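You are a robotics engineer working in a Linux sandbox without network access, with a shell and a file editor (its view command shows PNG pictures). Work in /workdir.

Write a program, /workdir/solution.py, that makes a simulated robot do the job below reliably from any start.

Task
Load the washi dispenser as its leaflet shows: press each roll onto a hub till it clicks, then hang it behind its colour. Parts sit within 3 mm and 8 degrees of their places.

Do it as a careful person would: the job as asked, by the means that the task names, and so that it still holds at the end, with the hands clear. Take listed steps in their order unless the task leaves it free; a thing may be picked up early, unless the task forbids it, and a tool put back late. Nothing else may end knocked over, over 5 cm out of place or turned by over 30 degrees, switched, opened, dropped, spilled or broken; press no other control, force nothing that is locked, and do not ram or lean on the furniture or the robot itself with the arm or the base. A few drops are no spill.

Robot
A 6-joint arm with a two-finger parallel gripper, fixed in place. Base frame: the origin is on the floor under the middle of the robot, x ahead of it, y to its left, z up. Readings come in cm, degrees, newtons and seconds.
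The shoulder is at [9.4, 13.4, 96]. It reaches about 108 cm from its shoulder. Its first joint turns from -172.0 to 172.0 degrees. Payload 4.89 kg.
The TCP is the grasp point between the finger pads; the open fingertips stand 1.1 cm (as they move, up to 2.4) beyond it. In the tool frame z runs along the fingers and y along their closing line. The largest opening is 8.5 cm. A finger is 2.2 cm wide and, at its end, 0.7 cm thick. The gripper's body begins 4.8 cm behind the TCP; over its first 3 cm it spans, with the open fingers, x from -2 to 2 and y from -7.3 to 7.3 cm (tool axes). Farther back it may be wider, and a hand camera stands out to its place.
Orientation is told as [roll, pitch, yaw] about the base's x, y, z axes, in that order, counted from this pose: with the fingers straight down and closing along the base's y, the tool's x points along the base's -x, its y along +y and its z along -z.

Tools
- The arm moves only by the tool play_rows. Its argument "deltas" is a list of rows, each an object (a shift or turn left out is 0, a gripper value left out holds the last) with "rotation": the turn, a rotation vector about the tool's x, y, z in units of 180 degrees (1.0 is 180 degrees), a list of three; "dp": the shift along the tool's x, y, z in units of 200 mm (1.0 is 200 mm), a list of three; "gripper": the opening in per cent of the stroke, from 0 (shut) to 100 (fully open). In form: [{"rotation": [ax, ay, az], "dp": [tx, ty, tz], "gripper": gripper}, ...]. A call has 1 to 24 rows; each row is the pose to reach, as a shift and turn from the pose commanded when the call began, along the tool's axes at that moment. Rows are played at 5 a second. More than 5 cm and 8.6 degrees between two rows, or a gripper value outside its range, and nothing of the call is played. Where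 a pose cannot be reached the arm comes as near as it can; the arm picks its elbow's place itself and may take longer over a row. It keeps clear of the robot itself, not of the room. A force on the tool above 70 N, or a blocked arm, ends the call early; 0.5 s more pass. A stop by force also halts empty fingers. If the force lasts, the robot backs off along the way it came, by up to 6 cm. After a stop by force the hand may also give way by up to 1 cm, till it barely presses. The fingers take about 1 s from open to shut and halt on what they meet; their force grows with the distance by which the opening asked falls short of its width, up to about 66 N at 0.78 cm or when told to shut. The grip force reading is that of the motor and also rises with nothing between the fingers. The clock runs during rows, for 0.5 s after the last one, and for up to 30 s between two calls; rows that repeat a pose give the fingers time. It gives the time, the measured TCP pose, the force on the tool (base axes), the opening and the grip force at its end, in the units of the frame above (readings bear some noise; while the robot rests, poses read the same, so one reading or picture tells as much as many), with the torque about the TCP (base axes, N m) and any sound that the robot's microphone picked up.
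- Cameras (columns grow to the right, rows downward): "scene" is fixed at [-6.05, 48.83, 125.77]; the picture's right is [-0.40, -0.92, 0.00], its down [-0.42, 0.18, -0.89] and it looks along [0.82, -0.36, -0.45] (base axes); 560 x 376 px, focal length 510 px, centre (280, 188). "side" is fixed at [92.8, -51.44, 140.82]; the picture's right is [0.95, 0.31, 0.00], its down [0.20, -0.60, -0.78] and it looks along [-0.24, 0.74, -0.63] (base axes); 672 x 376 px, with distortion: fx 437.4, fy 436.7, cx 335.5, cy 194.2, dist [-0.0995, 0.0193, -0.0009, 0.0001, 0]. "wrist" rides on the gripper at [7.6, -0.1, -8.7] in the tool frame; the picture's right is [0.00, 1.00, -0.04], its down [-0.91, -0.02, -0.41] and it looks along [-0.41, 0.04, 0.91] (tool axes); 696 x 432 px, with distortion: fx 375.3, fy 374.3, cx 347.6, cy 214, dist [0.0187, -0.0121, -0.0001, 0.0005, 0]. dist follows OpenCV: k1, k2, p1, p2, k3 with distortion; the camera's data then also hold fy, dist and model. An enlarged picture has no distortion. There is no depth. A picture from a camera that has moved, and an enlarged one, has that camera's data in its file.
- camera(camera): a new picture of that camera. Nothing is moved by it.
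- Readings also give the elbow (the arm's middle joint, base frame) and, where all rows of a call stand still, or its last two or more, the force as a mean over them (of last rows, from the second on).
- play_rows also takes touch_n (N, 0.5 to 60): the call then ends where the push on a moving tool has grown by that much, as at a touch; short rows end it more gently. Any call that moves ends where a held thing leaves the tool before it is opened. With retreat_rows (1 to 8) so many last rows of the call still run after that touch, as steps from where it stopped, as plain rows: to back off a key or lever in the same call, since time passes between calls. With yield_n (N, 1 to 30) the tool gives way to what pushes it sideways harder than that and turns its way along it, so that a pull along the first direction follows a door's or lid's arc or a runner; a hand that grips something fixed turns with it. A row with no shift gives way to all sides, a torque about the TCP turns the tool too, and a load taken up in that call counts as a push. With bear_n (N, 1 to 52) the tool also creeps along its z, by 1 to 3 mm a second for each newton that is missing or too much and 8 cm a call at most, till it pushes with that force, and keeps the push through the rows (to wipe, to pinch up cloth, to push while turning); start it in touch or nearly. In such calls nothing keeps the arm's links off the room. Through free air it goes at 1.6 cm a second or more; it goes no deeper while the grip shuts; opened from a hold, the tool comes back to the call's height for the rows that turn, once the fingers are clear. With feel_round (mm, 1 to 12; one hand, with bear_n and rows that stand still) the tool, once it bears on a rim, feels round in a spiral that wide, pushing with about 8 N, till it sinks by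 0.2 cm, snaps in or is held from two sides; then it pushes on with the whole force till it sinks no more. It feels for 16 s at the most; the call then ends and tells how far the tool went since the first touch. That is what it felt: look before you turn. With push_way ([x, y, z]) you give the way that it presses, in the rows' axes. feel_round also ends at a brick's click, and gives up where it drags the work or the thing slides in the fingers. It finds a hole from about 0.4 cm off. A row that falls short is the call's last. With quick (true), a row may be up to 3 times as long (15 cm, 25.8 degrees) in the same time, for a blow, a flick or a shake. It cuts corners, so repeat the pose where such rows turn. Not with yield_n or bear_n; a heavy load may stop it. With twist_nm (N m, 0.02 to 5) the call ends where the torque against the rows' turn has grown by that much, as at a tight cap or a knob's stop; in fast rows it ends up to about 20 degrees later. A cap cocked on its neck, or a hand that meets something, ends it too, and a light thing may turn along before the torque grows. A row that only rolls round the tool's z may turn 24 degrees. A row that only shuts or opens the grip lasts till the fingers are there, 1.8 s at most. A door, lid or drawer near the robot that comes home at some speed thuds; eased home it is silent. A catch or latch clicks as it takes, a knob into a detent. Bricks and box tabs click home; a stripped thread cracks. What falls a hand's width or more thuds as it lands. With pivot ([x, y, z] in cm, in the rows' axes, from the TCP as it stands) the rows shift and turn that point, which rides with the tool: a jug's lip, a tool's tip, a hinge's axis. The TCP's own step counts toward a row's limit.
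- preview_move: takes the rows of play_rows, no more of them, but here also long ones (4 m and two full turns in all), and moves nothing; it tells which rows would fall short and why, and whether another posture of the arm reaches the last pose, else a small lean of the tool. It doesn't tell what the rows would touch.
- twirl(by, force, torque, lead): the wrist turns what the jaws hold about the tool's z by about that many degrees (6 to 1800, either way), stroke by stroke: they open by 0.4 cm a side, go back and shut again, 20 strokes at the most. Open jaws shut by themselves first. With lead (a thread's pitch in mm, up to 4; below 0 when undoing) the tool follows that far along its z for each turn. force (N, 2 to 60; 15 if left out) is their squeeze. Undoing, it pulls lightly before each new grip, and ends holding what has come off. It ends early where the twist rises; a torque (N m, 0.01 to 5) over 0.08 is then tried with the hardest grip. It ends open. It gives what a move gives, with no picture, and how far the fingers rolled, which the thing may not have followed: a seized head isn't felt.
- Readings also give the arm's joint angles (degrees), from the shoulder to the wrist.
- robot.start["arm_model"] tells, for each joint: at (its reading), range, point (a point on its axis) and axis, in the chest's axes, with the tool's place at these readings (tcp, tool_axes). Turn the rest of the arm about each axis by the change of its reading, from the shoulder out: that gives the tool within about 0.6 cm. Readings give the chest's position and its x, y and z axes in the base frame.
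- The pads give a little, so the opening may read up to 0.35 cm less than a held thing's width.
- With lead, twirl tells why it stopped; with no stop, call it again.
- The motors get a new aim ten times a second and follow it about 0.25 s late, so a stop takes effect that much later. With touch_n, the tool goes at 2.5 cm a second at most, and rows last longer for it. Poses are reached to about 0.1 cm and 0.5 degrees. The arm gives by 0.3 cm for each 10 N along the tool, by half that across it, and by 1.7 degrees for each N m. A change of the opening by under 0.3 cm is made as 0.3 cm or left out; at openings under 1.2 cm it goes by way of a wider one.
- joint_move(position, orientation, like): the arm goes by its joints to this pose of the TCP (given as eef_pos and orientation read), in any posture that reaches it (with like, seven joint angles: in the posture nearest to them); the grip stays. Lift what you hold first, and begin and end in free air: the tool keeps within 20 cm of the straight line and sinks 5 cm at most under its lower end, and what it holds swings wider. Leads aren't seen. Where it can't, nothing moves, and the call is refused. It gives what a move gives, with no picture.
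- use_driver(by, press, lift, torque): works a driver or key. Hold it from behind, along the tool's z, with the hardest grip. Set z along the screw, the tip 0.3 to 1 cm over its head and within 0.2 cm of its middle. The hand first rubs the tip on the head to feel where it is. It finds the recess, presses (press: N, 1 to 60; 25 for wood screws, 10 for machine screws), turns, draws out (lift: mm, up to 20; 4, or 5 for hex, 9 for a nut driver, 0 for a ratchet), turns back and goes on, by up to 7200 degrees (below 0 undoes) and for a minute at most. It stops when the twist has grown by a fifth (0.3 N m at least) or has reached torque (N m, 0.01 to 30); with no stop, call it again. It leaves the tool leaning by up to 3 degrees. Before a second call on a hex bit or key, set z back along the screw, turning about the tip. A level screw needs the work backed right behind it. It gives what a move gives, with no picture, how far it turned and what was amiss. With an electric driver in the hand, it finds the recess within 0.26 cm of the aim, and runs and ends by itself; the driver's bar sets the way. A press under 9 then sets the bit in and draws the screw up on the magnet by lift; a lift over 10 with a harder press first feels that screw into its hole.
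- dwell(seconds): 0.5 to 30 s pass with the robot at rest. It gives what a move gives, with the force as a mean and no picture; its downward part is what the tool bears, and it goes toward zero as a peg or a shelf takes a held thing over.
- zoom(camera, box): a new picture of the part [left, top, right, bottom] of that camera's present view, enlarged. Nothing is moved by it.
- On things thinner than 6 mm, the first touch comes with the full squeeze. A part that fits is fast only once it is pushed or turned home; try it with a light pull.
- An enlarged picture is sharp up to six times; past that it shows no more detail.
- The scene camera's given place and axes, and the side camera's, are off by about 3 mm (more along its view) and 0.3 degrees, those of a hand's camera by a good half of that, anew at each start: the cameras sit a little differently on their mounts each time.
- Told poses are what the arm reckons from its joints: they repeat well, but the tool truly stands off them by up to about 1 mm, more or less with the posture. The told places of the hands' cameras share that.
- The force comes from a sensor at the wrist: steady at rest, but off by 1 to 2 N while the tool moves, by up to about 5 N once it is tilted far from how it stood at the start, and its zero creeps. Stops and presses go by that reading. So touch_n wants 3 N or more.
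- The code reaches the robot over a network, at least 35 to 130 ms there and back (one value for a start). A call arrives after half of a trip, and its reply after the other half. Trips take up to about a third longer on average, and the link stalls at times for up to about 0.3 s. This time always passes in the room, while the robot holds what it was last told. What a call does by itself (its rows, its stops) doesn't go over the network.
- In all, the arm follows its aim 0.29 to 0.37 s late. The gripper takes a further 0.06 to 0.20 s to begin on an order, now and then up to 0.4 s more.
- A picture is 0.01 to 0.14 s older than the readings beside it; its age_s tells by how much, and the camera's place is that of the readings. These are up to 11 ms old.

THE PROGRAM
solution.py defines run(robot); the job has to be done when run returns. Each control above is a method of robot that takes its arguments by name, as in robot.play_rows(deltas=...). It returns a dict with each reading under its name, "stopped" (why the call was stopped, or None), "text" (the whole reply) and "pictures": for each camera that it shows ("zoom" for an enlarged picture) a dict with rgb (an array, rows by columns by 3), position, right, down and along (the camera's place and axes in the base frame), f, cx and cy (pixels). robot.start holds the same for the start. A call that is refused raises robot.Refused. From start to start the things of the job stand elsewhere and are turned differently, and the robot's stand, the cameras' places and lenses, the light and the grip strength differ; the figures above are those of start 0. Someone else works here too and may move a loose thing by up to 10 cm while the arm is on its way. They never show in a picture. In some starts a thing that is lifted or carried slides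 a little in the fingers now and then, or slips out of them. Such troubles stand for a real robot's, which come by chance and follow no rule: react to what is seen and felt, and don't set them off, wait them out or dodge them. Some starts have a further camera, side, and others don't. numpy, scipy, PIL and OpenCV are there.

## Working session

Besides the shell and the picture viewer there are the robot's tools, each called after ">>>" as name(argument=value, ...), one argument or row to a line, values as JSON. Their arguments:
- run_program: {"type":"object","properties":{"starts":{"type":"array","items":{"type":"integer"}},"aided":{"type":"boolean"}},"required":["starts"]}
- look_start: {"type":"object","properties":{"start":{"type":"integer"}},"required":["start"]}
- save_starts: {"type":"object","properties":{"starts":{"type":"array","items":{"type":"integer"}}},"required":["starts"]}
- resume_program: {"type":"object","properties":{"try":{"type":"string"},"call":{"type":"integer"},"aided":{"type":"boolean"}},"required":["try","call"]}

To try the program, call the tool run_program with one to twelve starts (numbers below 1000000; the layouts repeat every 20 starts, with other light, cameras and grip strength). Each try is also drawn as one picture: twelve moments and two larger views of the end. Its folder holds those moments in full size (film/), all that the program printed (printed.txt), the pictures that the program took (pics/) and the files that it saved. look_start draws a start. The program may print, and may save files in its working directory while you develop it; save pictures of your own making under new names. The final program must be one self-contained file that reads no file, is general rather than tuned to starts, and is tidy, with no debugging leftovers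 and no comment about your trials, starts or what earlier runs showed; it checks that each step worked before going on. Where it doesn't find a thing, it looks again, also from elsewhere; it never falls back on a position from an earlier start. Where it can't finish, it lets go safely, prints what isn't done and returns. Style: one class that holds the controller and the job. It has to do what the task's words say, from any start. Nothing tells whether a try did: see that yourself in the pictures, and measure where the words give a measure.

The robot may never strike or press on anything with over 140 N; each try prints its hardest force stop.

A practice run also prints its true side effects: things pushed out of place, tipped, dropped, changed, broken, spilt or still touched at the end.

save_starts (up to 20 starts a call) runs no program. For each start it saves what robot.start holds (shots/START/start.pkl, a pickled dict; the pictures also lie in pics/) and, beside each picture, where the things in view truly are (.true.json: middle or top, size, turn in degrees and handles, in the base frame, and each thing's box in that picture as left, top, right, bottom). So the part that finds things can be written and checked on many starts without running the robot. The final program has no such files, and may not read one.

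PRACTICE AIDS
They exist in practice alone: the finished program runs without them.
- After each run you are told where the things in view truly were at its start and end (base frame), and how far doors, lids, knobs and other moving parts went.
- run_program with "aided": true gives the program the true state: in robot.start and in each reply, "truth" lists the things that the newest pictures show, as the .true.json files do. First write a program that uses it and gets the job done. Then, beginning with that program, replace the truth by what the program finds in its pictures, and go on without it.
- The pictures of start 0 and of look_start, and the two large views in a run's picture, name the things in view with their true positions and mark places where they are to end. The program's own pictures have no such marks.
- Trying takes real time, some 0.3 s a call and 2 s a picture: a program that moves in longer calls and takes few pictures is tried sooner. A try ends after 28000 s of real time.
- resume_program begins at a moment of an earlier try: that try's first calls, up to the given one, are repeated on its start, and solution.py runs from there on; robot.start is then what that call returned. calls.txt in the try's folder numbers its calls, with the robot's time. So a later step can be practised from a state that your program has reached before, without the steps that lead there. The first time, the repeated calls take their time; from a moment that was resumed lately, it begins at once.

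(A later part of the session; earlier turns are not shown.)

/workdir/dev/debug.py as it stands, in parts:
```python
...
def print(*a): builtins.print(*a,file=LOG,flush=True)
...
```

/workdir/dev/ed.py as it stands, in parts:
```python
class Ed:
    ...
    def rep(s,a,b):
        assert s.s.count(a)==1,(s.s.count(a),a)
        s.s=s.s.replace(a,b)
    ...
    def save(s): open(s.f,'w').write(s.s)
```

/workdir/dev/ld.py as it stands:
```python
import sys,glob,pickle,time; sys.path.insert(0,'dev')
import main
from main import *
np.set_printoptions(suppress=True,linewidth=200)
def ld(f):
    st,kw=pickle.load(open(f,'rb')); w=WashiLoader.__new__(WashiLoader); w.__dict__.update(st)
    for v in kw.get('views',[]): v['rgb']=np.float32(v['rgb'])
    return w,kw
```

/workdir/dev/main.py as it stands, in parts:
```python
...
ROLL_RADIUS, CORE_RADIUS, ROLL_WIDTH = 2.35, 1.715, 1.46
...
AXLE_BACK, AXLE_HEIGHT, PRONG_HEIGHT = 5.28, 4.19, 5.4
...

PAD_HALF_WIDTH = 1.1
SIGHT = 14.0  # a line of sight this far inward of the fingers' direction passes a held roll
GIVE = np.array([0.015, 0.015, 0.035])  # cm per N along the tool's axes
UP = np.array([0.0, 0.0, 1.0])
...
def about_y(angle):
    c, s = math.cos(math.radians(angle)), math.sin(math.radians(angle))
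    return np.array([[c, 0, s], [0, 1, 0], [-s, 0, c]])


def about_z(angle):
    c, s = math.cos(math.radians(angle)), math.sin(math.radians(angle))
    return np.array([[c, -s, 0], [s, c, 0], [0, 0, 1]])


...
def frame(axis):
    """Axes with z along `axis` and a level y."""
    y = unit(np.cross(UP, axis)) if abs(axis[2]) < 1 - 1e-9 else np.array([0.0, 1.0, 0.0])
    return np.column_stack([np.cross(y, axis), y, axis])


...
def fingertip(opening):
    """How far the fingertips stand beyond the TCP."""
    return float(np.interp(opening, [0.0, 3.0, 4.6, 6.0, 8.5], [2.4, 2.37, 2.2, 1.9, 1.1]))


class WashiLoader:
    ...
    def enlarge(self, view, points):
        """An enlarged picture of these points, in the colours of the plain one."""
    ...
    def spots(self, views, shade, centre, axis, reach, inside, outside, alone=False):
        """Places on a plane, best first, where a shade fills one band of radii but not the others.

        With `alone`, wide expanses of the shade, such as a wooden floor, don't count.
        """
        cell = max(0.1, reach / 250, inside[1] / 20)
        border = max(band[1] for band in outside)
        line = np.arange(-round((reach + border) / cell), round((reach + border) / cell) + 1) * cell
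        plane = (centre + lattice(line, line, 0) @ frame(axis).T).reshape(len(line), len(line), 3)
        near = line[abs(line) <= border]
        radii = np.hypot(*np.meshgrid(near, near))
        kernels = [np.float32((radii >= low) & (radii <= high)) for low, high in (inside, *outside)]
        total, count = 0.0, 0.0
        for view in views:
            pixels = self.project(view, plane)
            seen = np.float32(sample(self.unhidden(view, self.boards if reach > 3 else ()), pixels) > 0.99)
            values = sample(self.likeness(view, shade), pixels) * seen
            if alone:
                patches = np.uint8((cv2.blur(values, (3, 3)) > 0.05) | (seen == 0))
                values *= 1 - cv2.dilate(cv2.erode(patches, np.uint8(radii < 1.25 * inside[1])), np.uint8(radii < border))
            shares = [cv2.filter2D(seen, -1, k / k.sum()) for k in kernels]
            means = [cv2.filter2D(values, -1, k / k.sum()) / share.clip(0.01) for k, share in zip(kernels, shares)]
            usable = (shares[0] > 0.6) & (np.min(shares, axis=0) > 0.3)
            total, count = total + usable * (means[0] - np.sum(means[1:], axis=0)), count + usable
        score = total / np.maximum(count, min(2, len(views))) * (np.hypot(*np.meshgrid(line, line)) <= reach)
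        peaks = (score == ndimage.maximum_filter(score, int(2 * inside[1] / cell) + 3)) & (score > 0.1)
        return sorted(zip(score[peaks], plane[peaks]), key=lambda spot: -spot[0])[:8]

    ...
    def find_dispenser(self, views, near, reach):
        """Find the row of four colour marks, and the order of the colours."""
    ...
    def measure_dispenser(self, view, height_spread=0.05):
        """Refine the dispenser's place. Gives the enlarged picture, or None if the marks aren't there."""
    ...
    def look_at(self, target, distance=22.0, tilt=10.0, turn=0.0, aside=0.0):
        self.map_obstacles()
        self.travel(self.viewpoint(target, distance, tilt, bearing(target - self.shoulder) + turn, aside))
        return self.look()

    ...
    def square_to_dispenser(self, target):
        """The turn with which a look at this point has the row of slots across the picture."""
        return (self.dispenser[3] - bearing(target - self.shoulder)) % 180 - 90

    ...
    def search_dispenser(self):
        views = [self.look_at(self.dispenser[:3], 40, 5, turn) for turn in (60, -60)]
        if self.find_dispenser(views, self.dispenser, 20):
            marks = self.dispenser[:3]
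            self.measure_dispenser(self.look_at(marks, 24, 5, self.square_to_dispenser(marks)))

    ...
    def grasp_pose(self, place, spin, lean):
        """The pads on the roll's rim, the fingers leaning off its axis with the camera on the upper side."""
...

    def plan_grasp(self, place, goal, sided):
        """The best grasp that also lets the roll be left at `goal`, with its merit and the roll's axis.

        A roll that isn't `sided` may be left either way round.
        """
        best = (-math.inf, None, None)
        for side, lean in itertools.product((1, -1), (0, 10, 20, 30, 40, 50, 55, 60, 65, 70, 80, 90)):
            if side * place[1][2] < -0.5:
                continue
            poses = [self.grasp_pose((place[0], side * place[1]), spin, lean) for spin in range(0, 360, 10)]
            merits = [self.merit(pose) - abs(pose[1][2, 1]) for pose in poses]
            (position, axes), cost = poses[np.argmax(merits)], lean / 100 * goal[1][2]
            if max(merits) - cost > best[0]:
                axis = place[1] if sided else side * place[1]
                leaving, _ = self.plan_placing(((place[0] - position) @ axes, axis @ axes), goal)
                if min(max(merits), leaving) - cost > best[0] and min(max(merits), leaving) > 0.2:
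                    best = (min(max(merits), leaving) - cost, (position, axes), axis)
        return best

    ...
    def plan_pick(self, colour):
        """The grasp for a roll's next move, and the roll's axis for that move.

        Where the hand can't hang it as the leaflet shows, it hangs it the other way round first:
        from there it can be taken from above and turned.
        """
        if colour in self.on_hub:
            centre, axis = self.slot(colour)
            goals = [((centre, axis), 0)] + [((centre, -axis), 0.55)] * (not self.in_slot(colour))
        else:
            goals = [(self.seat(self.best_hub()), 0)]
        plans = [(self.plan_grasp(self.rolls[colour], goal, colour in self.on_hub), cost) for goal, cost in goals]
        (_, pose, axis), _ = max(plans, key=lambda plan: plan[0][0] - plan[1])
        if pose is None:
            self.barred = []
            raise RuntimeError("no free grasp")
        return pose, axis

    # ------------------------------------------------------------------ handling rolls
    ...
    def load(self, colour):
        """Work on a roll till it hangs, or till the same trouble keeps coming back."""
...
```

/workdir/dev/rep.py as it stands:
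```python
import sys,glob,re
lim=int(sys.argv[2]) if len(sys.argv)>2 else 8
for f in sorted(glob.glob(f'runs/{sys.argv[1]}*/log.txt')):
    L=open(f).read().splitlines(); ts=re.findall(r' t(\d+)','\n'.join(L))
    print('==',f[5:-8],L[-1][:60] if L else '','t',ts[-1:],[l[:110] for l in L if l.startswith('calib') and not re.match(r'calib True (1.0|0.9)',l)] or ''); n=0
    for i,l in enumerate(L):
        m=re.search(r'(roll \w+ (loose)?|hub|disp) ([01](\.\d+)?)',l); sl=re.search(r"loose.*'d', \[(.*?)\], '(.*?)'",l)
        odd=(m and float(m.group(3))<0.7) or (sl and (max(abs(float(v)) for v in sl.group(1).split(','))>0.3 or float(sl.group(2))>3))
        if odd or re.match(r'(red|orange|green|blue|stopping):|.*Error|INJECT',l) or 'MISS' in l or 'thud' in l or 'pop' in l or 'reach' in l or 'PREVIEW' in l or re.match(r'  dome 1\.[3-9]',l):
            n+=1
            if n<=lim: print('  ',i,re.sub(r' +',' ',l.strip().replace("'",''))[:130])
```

```bash
cd /workdir && cat dev/ed.py && cat dev/build.sh && cat dev/debug.py && grep -n "def grasp_pose" -A10 dev/main.py && awk 'length>120{print FILENAME": "FNR}' dev/main.py; ls dev | head -80
```

```text
class Ed:
    def __init__(s,f='dev/main.py'): s.f=f; s.s=open(f).read()
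    def rep(s,a,b):
        assert s.s.count(a)==1,(s.s.count(a),a)
        s.s=s.s.replace(a,b)
    def between(s,a,b,new):
        i=s.s.index(a); j=s.s.index(b,i); s.s=s.s[:i]+new+s.s[j:]
    def save(s): open(s.f,'w').write(s.s)
cd /workdir; cat dev/main.py dev/debug.py > solution.py; [ -n "$1" ] && echo "INJECT.update($1)" >> solution.py; python -m py_compile solution.py


# ---- development harness
import pickle, time, traceback, builtins
LOG=open('log.txt','w')
def print(*a): builtins.print(*a,file=LOG,flush=True)
def r2(v): return np.round(np.asarray(v,float),2).tolist()
class Spy:
    def __init__(s, robot):
        s.r=robot; s.start=robot.start; s.Refused=robot.Refused; s.truth={}; s.n=0; s.note(robot.start)
    def note(s, rep):
        for t in rep.get('truth') or []:
            s.truth[t['name']]=t
    def __getattr__(s, name):
        def f(**kw):
            rep=getattr(s.r,name)(**kw); s.n+=1; s.note(rep)
            if name=='preview_move':
                if 'fall short' in rep['text'] or 'heard' in rep['text']: print('   #%d PREVIEW'%s.n,rep['text'][:200])
                return rep
            odd=[l for l in rep['text'].splitlines() if l.startswith('heard') or 'reach' in l]
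            if odd or rep['stopped']: print('   #%d t%.0f'%(s.n,rep['t']),odd,(rep['stopped'] or '').replace('the force on the tool changed by as much as was asked','TOUCH')[:(24 if 'by as much' in (rep['stopped'] or '') else 200)],'F',rep.get('wrist_force'),'w',rep.get('width'))
            return rep
        return f
class Dev(WashiLoader):
    k=0
    def dump(self,name,**kw):
        self.k+=1; st={k:v for k,v in self.__dict__.items() if k not in('robot','reply','obstacles','clutter')}
        for key in ('views',):
            if key in kw: kw[key]=[dict(v,rgb=np.float16(v['rgb'])) for v in kw[key]]
        pickle.dump((st,kw),open('d%02d_%s.pkl'%(self.k,name),'wb')); return 'd%02d'%self.k
    def tr(self,n): return self.robot.truth.get(n,{}).get('centre')
    def fit_outline(self,views,*a,**k):
        x,ag=super().fit_outline(views,*a,**k); self.ag=round(float(ag),2)
        if len(x)==11: self.dump('calib',views=views,truth=self.robot.truth)
        return x,ag
    def calibrate(self):
        ok=super().calibrate(); D=self.robot.truth.get('washi dispenser')
        print('calib',ok,self.ag,'disp',r2(self.dispenser),'s %.4f'%self.scale,'table %.2f'%self.table,'lens',r2(self.lens_error),'true',D and (D['foot_top_z'],D['size'],D['yaw']))
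        return ok
    def find_dispenser(self,views,near,reach):
        ok=super().find_dispenser(views,near,reach)
        if not ok: print(' ',self.dump('nodisp',views=views,near=near,reach=reach),'MISS dispenser',len(views))
        return ok
    def find_hubs(self,views,near):
        ok=super().find_hubs(views,near)
        print(' ',self.dump('hubs',views=views,near=near) if len(views)<4 else '','hubs' if ok else 'MISS hubs',self.block is not None and r2(self.block),r2([h[:2] for h in self.hubs]))
        return ok
    def fit_face(self,*a):
        p,ag=super().fit_face(*a); self.best=max(self.best,round(float(ag),2)); return p,ag
    def measure_roll(self,views,colour,guesses,loose):
        d=self.dump('roll',views=views,colour=colour,guesses=guesses,loose=loose); self.best=0; place=guesses[0]
        p=super().measure_roll(views,colour,guesses,loose)
        print(' ',d,'roll',colour,'loose' if loose else '',self.best,p and (r2(p[0]),'d',r2(p[0]-place[0]),'%.1f'%angle_between(p[1],place[1])),'true',self.tr(colour+' washi roll'))
        return p
    def measure_hub(self,view,foot):
        d=self.dump('hub',views=[view],foot=foot)
        p=super().measure_hub(view,foot); print(' ',d,'hub',self.ag,p is not None and (r2(p),r2(p-foot))); return p
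    def measure_dispenser(self,view,*a):
        b=self.dispenser.copy(); c=super().measure_dispenser(view,*a)
        d=self.dump('disp',views=[c or view],before=b)
        print(' ',d,'disp',self.ag,r2(self.dispenser-b)); return c
    def lower(self,place,*a):
        try: return super().lower(place,*a)
        finally: self.held and print('  lowered: off',r2(self.held_place()[0]-place[0]),'F',self.reply['wrist_force'])
    def ease_into_notches(self,place,spin):
        self.trace=[]; self.tp=place
        try: return super().ease_into_notches(place,spin)
        finally: print('  eased',' '.join(self.trace[-9:])); self.tp=None
    tp=None
    def play(self,poses,**k):
        r=super().play(poses,**k)
        if self.tp and self.held:
            A=np.array([self.tp[1],np.cross(UP,self.tp[1]),UP]); self.trace.append('%.2f(%.1f,%.1f,%.1f)'%((self.held_place()[0]-self.tp[0])[2],*(A@self.reply['wrist_force'])))
        return r
    def fit_body(self,views,colour,centre,axes):
        d=self.dump('body',views=views,colour=colour,centre=centre,axes=axes); p=super().fit_body(views,colour,centre,axes)
        t=self.robot.truth.get(colour.split()[-1]+' washi roll',{})
        print(' ',d,'body',colour,p and (r2(p),'d',r2(p[0]-centre),'%.1f'%angle_between(p[1],axes[0])),'true',t.get('centre'),t.get('tilt')); return p
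    def shows_dome(self,*a):
        r=super().shows_dome(*a); print('  dome',r); return r
    def pick(self,c,*a,**k):
        print('PICK',c,'#%d t%.0f'%(self.robot.n,self.reply['t'])); g=super().pick(c,*a,**k); print('  in hand',r2(self.in_hand),'w',self.reply['width']); return g
INJECT={}
class Inj(Dev):
    def __init__(self,robot):
        super().__init__(robot); self.rng=np.random.default_rng(int(abs(sum(robot.start['eef_pos']))*100)+INJECT.get('seed',0)); self.did=set()
    def travel(self,goal):
        key=(self.held,self.held in self.on_hub)
        if self.held and key in INJECT.get('drop',()) and key not in self.did:
            self.did.add(key); poses=self.route(goal); n=self.rng.integers(1,len(poses)+1)
            self.follow(poses[:n]); h,self.held=self.held,None; print('INJECT drop',key,n,len(poses),r2(self.held_place()),'#%d'%self.robot.n)
            self.grip(5.6); self.held=h; self.grip(0)
        super().travel(goal)
    def ease_into_notches(self,place,spin):
        if self.held in INJECT.get('pop',()) and self.held not in self.did:
            self.did.add(self.held); print('INJECT pop'); ok=super().ease_into_notches(place,spin); home=self.aim
            for k in (0.2,0.3,0.4):
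                if self.clicked[self.held]: self.play([(home[0]+k*place[1]-(0.7+k)*UP,home[1])]*2)
                if self.clicked[self.held]: self.play([home]*2)
            return ok
        return super().ease_into_notches(place,spin)
    def push_home(self,force):
        if self.held in INJECT.get('nopush',()): print('INJECT nopush'); return
        super().push_home(force)
def run(robot):
    try: Inj(Spy(robot)).run()
    except Exception: print(traceback.format_exc()[-700:])
1057:    def grasp_pose(self, place, spin, lean):
1058-        """The pads on the roll's rim, the fingers leaning off its axis with the camera on the upper side."""
1059-        centre, axis = place
1060-        axes = frame(-axis) @ about_z(spin) @ about_y(lean)
1061-        position = centre - (fingertip(2 * ROLL_RADIUS * self.scale) - 1.3) * axes[:, 2]
1062-        on_block = abs((centre - self.block[:3]) @ about_z(self.block[3]))[:2].max() < BLOCK_SIDE / 2 * self.scale
1063-        lack = max(0, (self.block[2] if on_block else self.table) + 0.2 - self.lowest_corner(position, axes))
1064-        return position + min(lack / max(axis[2], 0.1), 1.15) * axis, axes
1065-
1066-    def placing_pose(self, in_hand, place, spin):
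1067-        (centre, axis), across = in_hand, np.array([0.0, 1.0, 0.0])
dev/main.py: 483
a.png
a.txt
b.png
b.txt
base.py
bases.pkl
build.sh
col.py
debug.py
e1.py
e2.py
e3.py
e4.py
ed.py
exp.py
geo.py
kin_test.py
l0r.png
l1r.png
l2r.png
l4r.png
ld.py
m_scene0.png
m_scene1.png
m_side0.png
m_side1.png
m_wrist0.png
m_wrist1.png
main.py
main_half1.py
main_v1.py
main_v2.py
mock.py
mont.py
o.png
o1
o2
rep.py
search.pkl
sol_run025.py
summ.py
summ2.py
sv.py
t1.py
t10.py
t11.py
t12.py
t13.py
t13_0.pkl
t13_1.pkl
t13b.py
t14.py
t15.py
t2.py
t3.py
t4.py
t5.py
t6.py
t7.py
t8.py
t9.py
v1.py
v2.py
v3.py
w20.pkl
w21.pkl
w22.pkl
w23.pkl
w24.pkl
w25.pkl
w26.pkl
w27.pkl
w28.pkl
w29.pkl
w30.pkl
w31.pkl
w32.pkl
w33.pkl
w34.pkl
```

```bash
cd /workdir && cat > /tmp/e.py <<'EOF'
import sys; sys.path.insert(0,'dev')
from ed import Ed
e=Ed()
e.rep('''                values *= 1 - cv2.dilate(cv2.erode(patches, np.uint8(radii < 1.25 * inside[1])), np.uint8(radii < border))
''','''                expanses = cv2.erode(patches, np.uint8(radii < 1.25 * inside[1]))
                values *= 1 - cv2.dilate(expanses, np.uint8(radii < border))
''')
e.rep('''PAD_HALF_WIDTH = 1.1
''','''PAD_HALF_WIDTH = 1.1
HOLDS = [(1.3, 0.0), (0.7, 0.5), (0.7, -0.5)]  # fingertips beyond and beside a roll's centre, the firmest first
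''')
e.rep('''    def grasp_pose(self, place, spin, lean):
''','''    def grasp_pose(self, place, spin, lean, hold=HOLDS[0]):
''')
e.rep('''        centre, axis = place
        axes = frame(-axis) @ about_z(spin) @ about_y(lean)
        position = centre - (fingertip(2 * ROLL_RADIUS * self.scale) - 1.3) * axes[:, 2]
''','''        (centre, axis), (beyond, beside) = place, hold
        axes = frame(-axis) @ about_z(spin) @ about_y(lean)
        position = centre + axes @ (beside, 0, beyond - fingertip(2 * ROLL_RADIUS * self.scale))
''')
e.rep('''    def plan_grasp(self, place, goal, sided):
''','''    def plan_grasp(self, place, goal, sided, hold):
''')
e.rep('''side * place[1]), spin, lean) for spin''','''side * place[1]), spin, lean, hold) for spin''')
e.rep('''        plans = [(self.plan_grasp(self.rolls[colour], goal, colour in self.on_hub), cost) for goal, cost in goals]
        (_, pose, axis), _ = max(plans, key=lambda plan: plan[0][0] - plan[1])
        if pose is None:
            self.barred = []
            raise RuntimeError("no free grasp")
        return pose, axis
''','''        for hold in HOLDS:
            plans = [(self.plan_grasp(self.rolls[colour], goal, colour in self.on_hub, hold), cost)
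                     for goal, cost in goals]
            (_, pose, axis), _ = max(plans, key=lambda plan: plan[0][0] - plan[1])
            if pose is not None:
                return pose, axis
        self.barred = []
        raise RuntimeError("no free grasp")
''')
e.save()
e=Ed('dev/debug.py')
e.rep("('robot','reply','obstacles','clutter')","('robot','reply','obstacles','clutter','search_turns')")
e.save()
EOF
python /tmp/e.py && awk 'length>120{print FILENAME": "FNR}' dev/main.py; sh dev/build.sh; timeout 500 python dev/mock.py 0 7 60 2>&1 | tail -15
```

```text
20 bases 9 runs 0 bad
```

>>> run_program(
  starts=[4105,4106,4107,4108,4109,4110],
)

```text
start 4105: the program ran to its end; ended at 602 s after 459 calls; force stops 0; side effects: none; picture: runs/029_start4105/film.png
truly, at the start (base frame, cm): washi dispenser middle [62.6, 34.0, 76.4], turned 17.0 degrees; tape hub middle [37.0, 35.2, 76.4], turned -164.0 degrees; tape hub middle [37.5, 43.3, 76.4], turned 149.0 degrees; tape hub middle [45.1, 34.8, 76.4], turned 169.0 degrees; tape hub middle [45.5, 42.8, 76.4], turned 81.0 degrees; red washi roll middle [80.3, 31.2, 74.5], turned 150.0 degrees; orange washi roll middle [90.3, 41.6, 74.5], turned -11.0 degrees; green washi roll middle [80.0, 42.4, 74.5], turned -171.0 degrees; blue washi roll middle [84.7, 47.8, 74.5], turned -138.0 degrees; hub block middle [41.3, 39.0, 74.7], turned -3.0 degrees
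truly, at the end (base frame, cm): washi dispenser middle [62.6, 34.0, 76.4], turned 17.0 degrees; tape hub middle [60.7, 34.8, 78.0], turned 108.0 degrees; tape hub middle [66.8, 36.7, 78.0], turned -73.0 degrees; tape hub middle [57.8, 33.9, 78.0], turned 107.0 degrees; tape hub middle [63.7, 35.7, 78.0], turned -73.0 degrees; red washi roll middle [57.8, 33.9, 78.0], turned -73.0 degrees; orange washi roll middle [60.7, 34.8, 78.0], turned 108.0 degrees; green washi roll middle [63.7, 35.7, 78.0], turned -73.0 degrees; blue washi roll middle [66.8, 36.7, 78.0], turned -73.0 degrees; hub block middle [41.3, 39.2, 74.7], turned -3.0 degrees; dispenser leaflet middle [54.6, 67.2, 88.1], turned -18.0 degrees

start 4106: the program ran to its end; ended at 604 s after 462 calls; force stops 0; side effects: none; picture: runs/029_start4106/film.png
truly, at the start (base frame, cm): washi dispenser middle [69.3, 9.6, 75.6], turned 89.0 degrees; tape hub middle [45.8, 10.9, 75.6], turned -99.0 degrees; tape hub middle [47.1, 18.9, 75.6], turned -119.0 degrees; tape hub middle [53.8, 9.5, 75.6], turned 47.0 degrees; tape hub middle [55.2, 17.6, 75.6], turned 40.0 degrees; red washi roll middle [84.8, -20.7, 73.6], turned 136.0 degrees; orange washi roll middle [74.1, -11.0, 73.6], turned 126.0 degrees; green washi roll middle [97.2, 0.3, 73.6], turned 127.0 degrees; blue washi roll middle [82.1, -5.0, 73.6], turned -55.0 degrees; hub block middle [50.5, 14.2, 73.8], turned -9.0 degrees; letter o block middle [43.4, 45.7, 74.3], turned -26.0 degrees; letter r block middle [38.6, 46.9, 74.3], turned -2.0 degrees; locking collar middle [28.6, 42.7, 73.3], turned -62.0 degrees; letter v block middle [31.9, 50.8, 74.3], turned -16.0 degrees
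truly, at the end (base frame, cm): washi dispenser middle [69.3, 9.6, 75.6], turned 89.0 degrees; tape hub middle [68.0, 8.0, 77.2], turned 179.0 degrees; tape hub middle [68.2, 14.4, 77.2], turned -1.0 degrees; tape hub middle [67.9, 4.9, 77.2], turned -1.0 degrees; tape hub middle [68.1, 11.1, 77.2], turned 179.0 degrees; red washi roll middle [67.9, 4.9, 77.2], turned -1.0 degrees; orange washi roll middle [68.0, 8.0, 77.2], turned 179.0 degrees; green washi roll middle [68.1, 11.1, 77.2], turned -1.0 degrees; blue washi roll middle [68.2, 14.4, 77.2], turned 179.0 degrees; hub block middle [50.4, 14.2, 73.8], turned -9.0 degrees; dispenser leaflet middle [95.4, 28.8, 85.5], turned -18.0 degrees

start 4107: the program ran to its end; ended at 597 s after 440 calls; force stops 0; side effects: none; picture: runs/029_start4107/film.png
truly, at the start (base frame, cm): washi dispenser middle [76.5, -13.7, 75.2], turned 36.0 degrees; tape hub middle [58.5, 2.2, 75.2], turned -115.0 degrees; tape hub middle [65.3, 6.4, 75.2], turned -36.0 degrees; tape hub middle [62.7, -4.6, 75.2], turned -143.0 degrees; tape hub middle [69.5, -0.4, 75.2], turned -138.0 degrees; red washi roll middle [78.5, -33.5, 73.3], turned 124.0 degrees; orange washi roll middle [87.6, -32.4, 73.3], turned -25.0 degrees; green washi roll middle [94.1, -26.9, 73.3], turned -91.0 degrees; blue washi roll middle [89.1, -16.4, 73.3], turned 133.0 degrees; hub block middle [64.0, 0.9, 73.5], turned -59.0 degrees; locking collar middle [38.2, 25.7, 73.1], turned -62.0 degrees
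truly, at the end (base frame, cm): washi dispenser middle [76.5, -13.7, 75.2], turned 36.0 degrees; tape hub middle [74.5, -13.6, 76.8], turned 126.0 degrees; tape hub middle [77.0, -11.8, 76.8], turned -54.0 degrees; tape hub middle [72.0, -15.4, 76.8], turned 126.0 degrees; tape hub middle [79.4, -9.9, 76.8], turned 127.0 degrees; red washi roll middle [72.0, -15.4, 76.8], turned 126.0 degrees; orange washi roll middle [74.5, -13.6, 76.8], turned -54.0 degrees; green washi roll middle [77.0, -11.8, 76.8], turned -54.0 degrees; blue washi roll middle [79.4, -9.9, 76.8], turned -53.0 degrees; hub block middle [64.1, 1.0, 73.5], turned -58.0 degrees; dispenser leaflet middle [94.0, 4.5, 86.3], turned -50.0 degrees

start 4108: the program ran to its end; ended at 597 s after 467 calls; force stops 0; side effects: none; picture: runs/029_start4108/film.png
truly, at the start (base frame, cm): washi dispenser middle [74.0, 4.3, 74.9], turned -89.0 degrees; tape hub middle [54.7, 21.8, 74.9], turned 64.0 degrees; tape hub middle [58.1, 29.0, 74.9], turned -122.0 degrees; tape hub middle [61.9, 18.4, 74.9], turned 86.0 degrees; tape hub middle [65.3, 25.6, 74.9], turned -163.0 degrees; red washi roll middle [79.2, -16.9, 73.0], turned 81.0 degrees; orange washi roll middle [93.7, -13.9, 73.0], turned 123.0 degrees; green washi roll middle [86.5, -13.8, 73.0], turned 137.0 degrees; blue washi roll middle [85.1, -1.1, 73.0], turned 55.0 degrees; locking collar middle [34.0, 33.9, 72.8], turned -27.0 degrees; letter v block middle [42.6, 42.6, 73.8], turned 11.0 degrees; type holder middle [28.1, 47.4, 73.6], turned -3.0 degrees; letter o block middle [54.4, 40.3, 73.8], turned -22.0 degrees; letter r block middle [50.0, 47.0, 73.8], turned 9.0 degrees; hub block middle [60.0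, 23.7, 73.2], turned -25.0 degrees
truly, at the end (base frame, cm): washi dispenser middle [74.0, 4.3, 74.9], turned -89.0 degrees; tape hub middle [75.2, 5.9, 76.5], turned -179.0 degrees; tape hub middle [75.3, -0.4, 76.5], turned 1.0 degrees; tape hub middle [75.2, 8.9, 76.5], turned 1.0 degrees; tape hub middle [75.2, 2.8, 76.5], turned 1.0 degrees; red washi roll middle [75.2, 8.9, 76.5], turned -179.0 degrees; orange washi roll middle [75.2, 5.9, 76.5], turned 1.0 degrees; green washi roll middle [75.2, 2.8, 76.5], turned 1.0 degrees; blue washi roll middle [75.3, -0.4, 76.5], turned -179.0 degrees; dispenser leaflet middle [96.3, 13.2, 85.0], turned -44.0 degrees; hub block middle [59.9, 23.7, 73.2], turned -26.0 degrees

start 4109: the program ran to its end; ended at 665 s after 555 calls; force stops 0; side effects: none; picture: runs/029_start4109/film.png
truly, at the start (base frame, cm): washi dispenser middle [64.3, 10.4, 75.8], turned -87.0 degrees; tape hub middle [51.6, 37.4, 75.8], turned 106.0 degrees; tape hub middle [59.4, 40.1, 75.8], turned 164.0 degrees; tape hub middle [54.3, 29.6, 75.8], turned -154.0 degrees; tape hub middle [62.2, 32.3, 75.8], turned -77.0 degrees; red washi roll middle [95.6, 3.5, 73.8], turned -169.0 degrees; orange washi roll middle [76.3, -0.7, 73.8], turned 166.0 degrees; green washi roll middle [86.6, 11.8, 73.8], turned -46.0 degrees; blue washi roll middle [80.8, 23.0, 73.8], turned -15.0 degrees
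truly, at the end (base frame, cm): washi dispenser middle [64.3, 10.4, 75.8], turned -87.0 degrees; tape hub middle [65.8, 5.7, 77.4], turned -177.0 degrees; tape hub middle [65.7, 8.9, 77.4], turned 3.0 degrees; tape hub middle [65.5, 12.1, 77.4], turned 3.0 degrees; tape hub middle [65.4, 15.3, 77.4], turned 3.0 degrees; red washi roll middle [65.4, 15.3, 77.4], turned 3.0 degrees; orange washi roll middle [65.5, 12.1, 77.4], turned 3.0 degrees; green washi roll middle [65.7, 8.9, 77.4], turned -177.0 degrees; blue washi roll middle [65.8, 5.7, 77.4], turned 3.0 degrees; hub block middle [56.9, 34.9, 73.9], turned -71.0 degrees; dispenser leaflet middle [84.6, 43.9, 86.5], turned -45.0 degrees

start 4110: the program ran to its end; ended at 521 s after 407 calls; force stops 0; side effects: none; picture: runs/029_start4110/film.png
truly, at the start (base frame, cm): washi dispenser middle [57.2, -4.8, 76.3], turned 61.0 degrees; tape hub middle [47.0, 13.4, 76.3], turned -6.0 degrees; tape hub middle [53.6, 18.0, 76.3], turned -98.0 degrees; tape hub middle [51.5, 6.8, 76.3], turned 153.0 degrees; tape hub middle [58.2, 11.3, 76.3], turned -97.0 degrees; red washi roll middle [77.8, -0.6, 74.4], turned 112.0 degrees; orange washi roll middle [87.3, -10.0, 74.4], turned 174.0 degrees; green washi roll middle [74.4, -25.1, 74.4], turned 141.0 degrees; blue washi roll middle [71.5, -10.3, 74.4], turned 154.0 degrees; hub block middle [52.6, 12.4, 74.5], turned -56.0 degrees; dispenser leaflet middle [77.2, 30.5, 86.0], turned -25.0 degrees; letter o block middle [34.4, 35.1, 75.1], turned -43.0 degrees
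truly, at the end (base frame, cm): washi dispenser middle [57.3, -4.8, 76.3], turned 62.0 degrees; tape hub middle [56.9, -2.9, 77.9], turned 152.0 degrees; tape hub middle [55.4, -5.7, 77.9], turned 152.0 degrees; tape hub middle [58.4, -0.1, 77.9], turned -28.0 degrees; tape hub middle [53.9, -8.3, 77.9], turned 152.0 degrees; red washi roll middle [53.9, -8.3, 77.9], turned -28.0 degrees; orange washi roll middle [55.4, -5.7, 77.9], turned 152.0 degrees; green washi roll middle [56.9, -2.9, 77.9], turned -28.0 degrees; blue washi roll middle [58.4, -0.1, 77.9], turned -28.0 degrees; hub block middle [52.6, 12.4, 74.5], turned -56.0 degrees; dispenser leaflet middle [77.2, 30.5, 86.0], turned -25.0 degrees
```

```bash
cd /workdir; python dev/rep.py 029 14 | cut -c1-200
```

```text
== 029_start4105 all four rolls are hung t ['529'] 
   29 d18 roll orange loose 1.0 ([36.3, 37.0, 88.7], d, [-0.03, 0.08, 0.67], 1.2) true None
   36 orange: stopped in row 3: the held thing left the tool; the commanded pose is now the measured one
   53 d30 roll green loose 1.0 ([45.6, 43.03, 88.93], d, [-0.06, -0.06, 0.5], 0.1) true None
== 029_start4106 all four rolls are hung t ['530'] 
   28 d18 roll orange loose 1.0 ([45.47, 10.89, 88.12], d, [0.03, 0.04, 0.62], 0.5) true None
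   53 d29 roll green loose 1.0 ([67.82, 11.59, 83.77], d, [-0.06, 0.39, 0.21], 3.1) true None
   61 #333 t441 [heard: thud] stopped in row 6: the held thing left the tool; the commanded pose is now the measured one F [0.5, -0.4, 0
   62 blue: the roll slipped from the fingers
== 029_start4107 all four rolls are hung t ['517'] 
   66 d36 roll blue 0.38 None true None
   67 blue: the roll isnt where it was
== 029_start4108 all four rolls are hung t ['521'] 
   12 red: the fingers didnt close on the roll
== 029_start4109 all four rolls are hung t ['586'] 
   12 red: the fingers didnt close on the roll
   63 d36 disp 0.51 [-0.04, 0.07, 0.0, 0.01]
   79 d44 disp 0.2 [0.0, 0.0, 0.0, 0.0]
   80 d45 MISS dispenser 2
   84 d48 roll blue loose 0.64 ([65.84, 5.7, 77.38], d, [-0.01, 0.07, -0.07], 1.5) true None
   86 d49 roll blue 0.6 ([65.85, 5.7, 77.36], d, [0.01, -0.0, -0.03], 0.0) true None
   89 d51 disp 0.21 [0.0, 0.0, 0.0, 0.0]
   91 blue: the dispenser isnt where it was
   95 d55 disp 0.16 [0.0, 0.0, 0.0, 0.0]
== 029_start4110 all four rolls are hung t ['448'] 
```

View /workdir/runs/029_start4105/film.png

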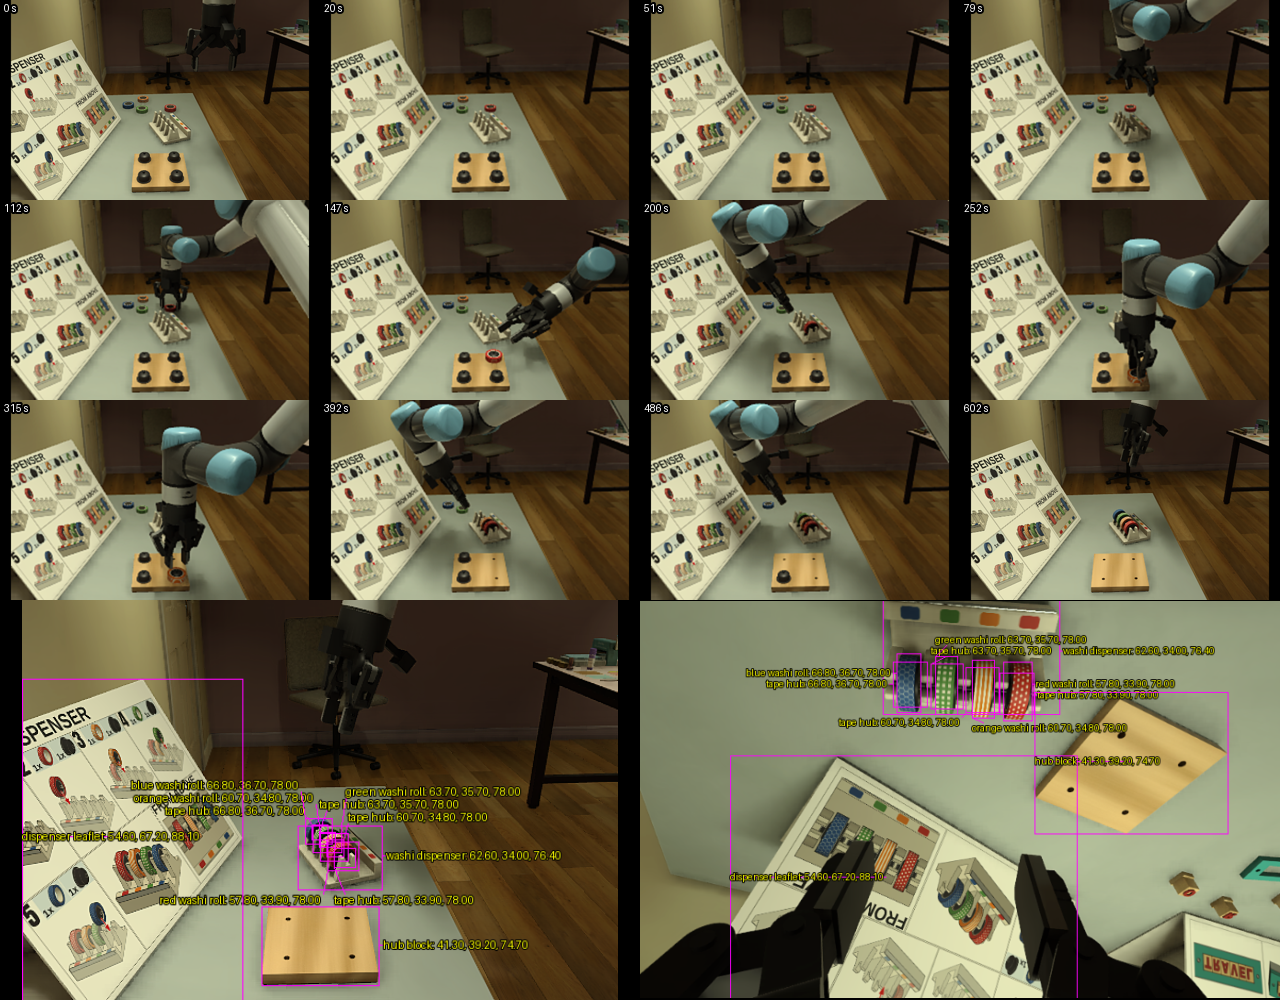

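```bash
cd /workdir && sed -n 55,115p runs/029_start4109/log.txt | cut -c1-190; cat dev/v3.py; python dev/v3.py 029_start4109/d36 029_start4109/d44 029_start4109/d51 029_start4109/d55 2>&1 | tail -5
```

```text
   #316 t389 [] stopped in row 16: TOUCH F [0.6, 0.0, 0.8] w 4.73
  lowered: off [-0.01, 0.06, 0.14] F [0.6, 0.0, 0.8]
   #320 t392 ['heard: snap']  F [-1.6, -2.7, 15.3] w 4.73
PICK green #324 t398
  d33 roll green  1.0 ([59.48, 40.22, 75.78], 'd', [0.04, 0.07, 0.0], '0.0') true None
  in hand [[-0.83, 0.0, 1.18], [0.9, -0.0, -0.43]] w 4.73
  d34 roll green loose 1.0 ([65.81, 8.84, 83.61], 'd', [-0.0, -0.01, -0.03], '0.2') true None
  d35 disp 1.0 [-0.05, 0.02, -0.02, -0.0]
  eased 4.04(-1.8,1.1,-0.1) 3.90(-1.8,1.4,0.0) 2.56(-1.9,1.1,-0.2) 1.88(-1.5,1.1,0.0) 1.65(-1.9,0.8,-0.2) 1.30(-1.6,1.4,-0.3) 1.10(-1.8,1.2,-0.3) 0.79(-1.6,0.9,-0.2) 0.47(-1.8,3.0,-0.2)
  d36 disp 0.51 [-0.04, 0.07, 0.0, 0.01]
  d37 body green ([[65.69, 8.87, 77.29], [0.05, -1.0, 0.0]], 'd', [-0.01, -0.01, 0.0], '0.1') true None None
PICK blue #372 t457
  d38 roll blue  1.0 ([80.82, 23.06, 73.81], 'd', [0.11, 0.13, 0.0], '0.0') true None
  in hand [[-0.03, -0.0, 1.71], [0.0, -0.0, -1.0]] w 4.67
  d39 roll blue loose 1.0 ([51.64, 37.31, 87.78], 'd', [0.02, -0.05, -0.02], '0.2') true None
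  d40 hub 1.0 ([51.64, 37.42, 74.85], [-0.04, 0.04, -0.0])
   #395 t487 [] stopped in row 15: TOUCH F [0.9, 0.1, 1.1] w 4.67
  lowered: off [-0.02, 0.0, 0.09] F [0.9, 0.1, 1.1]
   #399 t490 ['heard: snap']  F [-0.8, -2.3, 17.3] w 4.67
PICK blue #403 t495
  d41 roll blue  1.0 ([51.62, 37.5, 75.78], 'd', [-0.02, 0.08, 0.0], '0.0') true None
  in hand [[-0.74, -0.0, 1.22], [0.91, -0.0, -0.42]] w 4.64
  d42 roll blue loose 1.0 ([65.92, 5.65, 83.71], 'd', [0.04, 0.0, -0.04], '0.2') true None
  d43 disp 1.0 [0.0, 0.01, -0.01, 0.04]
  eased 4.03(-1.6,1.6,-0.4) 2.49(-1.7,1.2,0.0) 1.85(-1.6,1.6,0.0) 1.65(-1.7,1.2,0.0) 1.37(-1.5,1.3,0.0) 1.07(-1.9,1.1,0.4) 0.74(-1.7,1.6,0.1) 0.56(-2.3,1.5,0.0) 0.21(-1.8,1.9,0.3)
  d44 disp 0.2 [0.0, 0.0, 0.0, 0.0]
  d45 MISS dispenser 2
  d46 body blue None true None None
  d47 body blue ([[65.84, 5.63, 77.45], [-0.05, 1.0, -0.03]], 'd', [-0.02, -0.09, 0.16], '91.7') true None None
  dome True
  d48 roll blue loose 0.64 ([65.84, 5.7, 77.38], 'd', [-0.01, 0.07, -0.07], '1.5') true None
PICK blue #481 t586
  d49 roll blue  0.6 ([65.85, 5.7, 77.36], 'd', [0.01, -0.0, -0.03], '0.0') true None
  in hand [[0.05, 0.0, 0.92], [0.99, 0.0, -0.17]] w 4.67
  d50 roll blue loose 1.0 ([72.26, 5.32, 83.87], 'd', [-0.0, 0.02, 0.06], '0.4') true None
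  d51 disp 0.21 [0.0, 0.0, 0.0, 0.0]
  d52 disp 1.0 [-0.02, -0.04, -0.01, 0.1]
blue: the dispenser isn't where it was
  d53 roll blue loose 1.0 ([65.89, 5.62, 83.82], 'd', [0.04, -0.03, -0.04], '0.1') true None
  d54 disp 1.0 [0.02, 0.02, -0.01, 0.01]
  eased 3.97(-0.9,0.9,0.0) 2.50(-0.9,0.8,0.3) 1.96(-0.7,1.2,0.2) 1.62(-0.9,0.8,0.2) 1.29(-0.9,0.7,0.3) 1.08(-0.6,0.7,0.5) 0.79(-1.0,0.8,0.6) 0.47(-1.1,0.6,0.6) 0.26(-1.0,1.5,0.6)
  d55 disp 0.16 [0.0, 0.0, 0.0, 0.0]
  d56 body blue ([[65.85, 5.72, 77.3], [0.05, -1.0, 0.02]], 'd', [0.01, 0.29, 0.01], '1.6') true None None
  d57 disp 0.7 [-0.1, 0.09, -0.0, 0.61]
  d58 body red ([[65.4, 15.38, 77.24], [0.05, -1.0, 0.01]], 'd', [0.06, 0.05, -0.04], '0.6') true None None
  d59 body orange ([[65.52, 12.14, 77.21], [0.05, -1.0, 0.01]], 'd', [0.02, 0.02, -0.07], '0.6') true None None
  d60 body green ([[65.68, 8.85, 77.26], [0.05, -1.0, 0.0]], 'd', [0.01, -0.06, -0.03], '0.2') true None None
  d61 body blue ([[65.84, 5.59, 77.35], [0.04, -1.0, 0.07]], 'd', [0.0, -0.11, 0.06], '4.3') true None None
all four rolls are hung
from ld import *
ims=[]
for f in sys.argv[1:]:
    w,k=ld(glob.glob('runs/'+f+'*')[0]); rec=[]; te=w.trace_edges
    def spy(view,points,*a):
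        r=te(view,points,*a); rec.append((view,points,r)); return r
    w.trace_edges=spy; v=k['views'][0]
    if 'foot' in k: w.measure_hub(v,k['foot'])
    elif 'before' in k: print(w.fit_outline([v],w.marks_outline,w.marks_weights(),np.append(k['before'],w.scale),np.array([1,1,.5,10,1e-5]),(.8,.4,.15))[1])
    im=np.uint8(v['rgb'].clip(0,255)).copy()
    if rec:
        _,pts,(found,n,good,seen)=rec[2]
        for p,q,g,s in zip(w.project(v,pts),found,good,seen):
            cv2.circle(im,tuple(np.int32(p+.5)),2,(255,0,255) if s else (0,0,255),-1)
            if s: cv2.circle(im,tuple(np.int32(q+.5)),3,(255,255,0) if g else (255,0,0),1)
    ims.append(cv2.resize(im,(520,324),interpolation=cv2.INTER_AREA))
while len(ims)%2: ims.append(ims[0]*0)
cv2.imwrite('dev/o.png',np.vstack([np.hstack(ims[i:i+2]) for i in range(0,len(ims),2)])[...,::-1])
0.5078125
0.34375
0.09375
0.15625
```

View /workdir/dev/o.png

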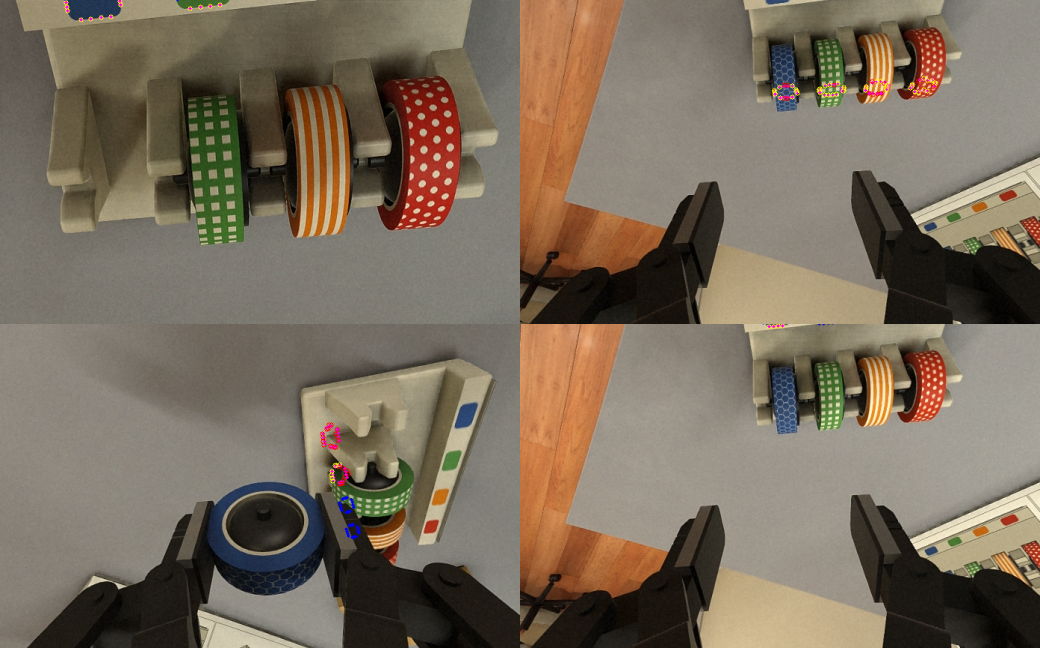

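```bash
cd /workdir && cat dev/ld.py dev/v1.py; cat > /tmp/a.py <<'EOF'
import sys; sys.path.insert(0,'dev')
from ld import *
for f in ('d36','d44','d45','d46','d51','d55','d57'):
    w,k=ld(glob.glob('runs/029_start4109/'+f+'*')[0])
    for v in k['views']:
        rel=(np.array(v['position'])-w.dispenser[:3])@about_z(w.dispenser[3])
        print(f,np.round(rel,1))
EOF
python /tmp/a.py
```

```text
import sys,glob,pickle,time; sys.path.insert(0,'dev')
import main
from main import *
np.set_printoptions(suppress=True,linewidth=200)
def ld(f):
    st,kw=pickle.load(open(f,'rb')); w=WashiLoader.__new__(WashiLoader); w.__dict__.update(st)
    for v in kw.get('views',[]): v['rgb']=np.float32(v['rgb'])
    return w,kw
from ld import *
rows=[]
for a in sys.argv[1:]:
    f,i=a.split(':'); w,k=ld(glob.glob('runs/'+f+'*')[0]); v=k['views'][int(i)]
    rows.append(np.vstack([v['rgb'].clip(0,255),np.repeat(w.likeness(v,k['colour'])[...,None],3,2)*255]))
print(w.wood,w.gains)
cv2.imwrite('dev/o.png',cv2.resize(np.uint8(np.hstack([r[:850] for r in rows]))[...,::-1],None,fx=0.45,fy=0.45,interpolation=cv2.INTER_AREA))
d36 [ 1.7 -5.7 19.9]
d44 [  5.7 -12.2  19.8]
d45 [ 4.8 11.  22.2]
d45 [ 4.8 -5.7 19.9]
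d46 [ 4.8 11.  22.2]
d46 [ 4.8 -5.7 19.9]
d51 [13.9  4.9 15. ]
d55 [ 4.7 -5.7 19.9]
d57 [ 0.  -5.6 19.9]
```

```bash
cd /workdir && cat > /tmp/e.py <<'EOF'
import sys; sys.path.insert(0,'dev')
from ed import Ed
e=Ed()
e.rep('''            middle, before, views, closes = slots.mean(axis=0), self.dispenser, [], []
            for tilt in (-15, 30):
                views.append(self.look_at(middle, 22, tilt, self.square_to_dispenser(middle)))
                closes.append(self.enlarge(views[-1], slots))
            if self.find_dispenser(views, before, 15):
                self.measure_dispenser(views[-1])
''','''            before, closes = self.dispenser, []
            middle = slots.mean(axis=0) - 0.4 * AXLE_BACK * about_z(before[3])[:, 1]  # keeps the marks in view too
            for tilt in (-15, 30):
                view = self.look_at(middle, 24, tilt, self.square_to_dispenser(middle))
                closes.append(self.enlarge(view, slots))
            if self.measure_dispenser(view) is None:
                self.search_dispenser()
''')
e.save()
EOF
python /tmp/e.py
cat > /tmp/a.py <<'EOF'
import sys,json,glob,numpy as np,pickle
sys.path.insert(0,'dev')
from ld import *
out=[]
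for f in glob.glob('runs/0[12]*/d*_calib.pkl'):
    try: st,kw=pickle.load(open(f,'rb'))
    except Exception as e: continue
    if 'lens_slant' in st: out.append((round(st['lens_slant'],1),*np.round(st['lens'],1)))
o=np.array(sorted(set(out))); print(len(o),o.min(0),o.max(0)); print(o[:,0])
fs=[]
for f in glob.glob('runs/0[2]*/pics/*wrist.json')[::40]:
    j=json.load(open(f)); fs.append((j.get('f'),j.get('cy')))
fs=np.array(fs,float); print(np.nanmin(fs,0),np.nanmax(fs,0))
EOF
python /tmp/a.py
```

```text
44 [20.8  7.3 -0.6 -8.7] [30.2  8.5  0.6 -7.9]
[20.8 20.8 21.1 21.3 21.4 22.5 23.3 23.4 23.5 23.9 24.  24.  24.2 24.2 24.2 24.4 24.6 24.8 25.1 25.2 25.5 25.8 26.2 26.3 26.7 26.9 27.  27.2 27.3 27.4 27.4 28.2 28.3 28.6 28.8 29.2 29.2 29.3 29.3
 29.5 29.5 29.6 30.2 30.2]
[318.5 203. ] [432.9 229. ]
```

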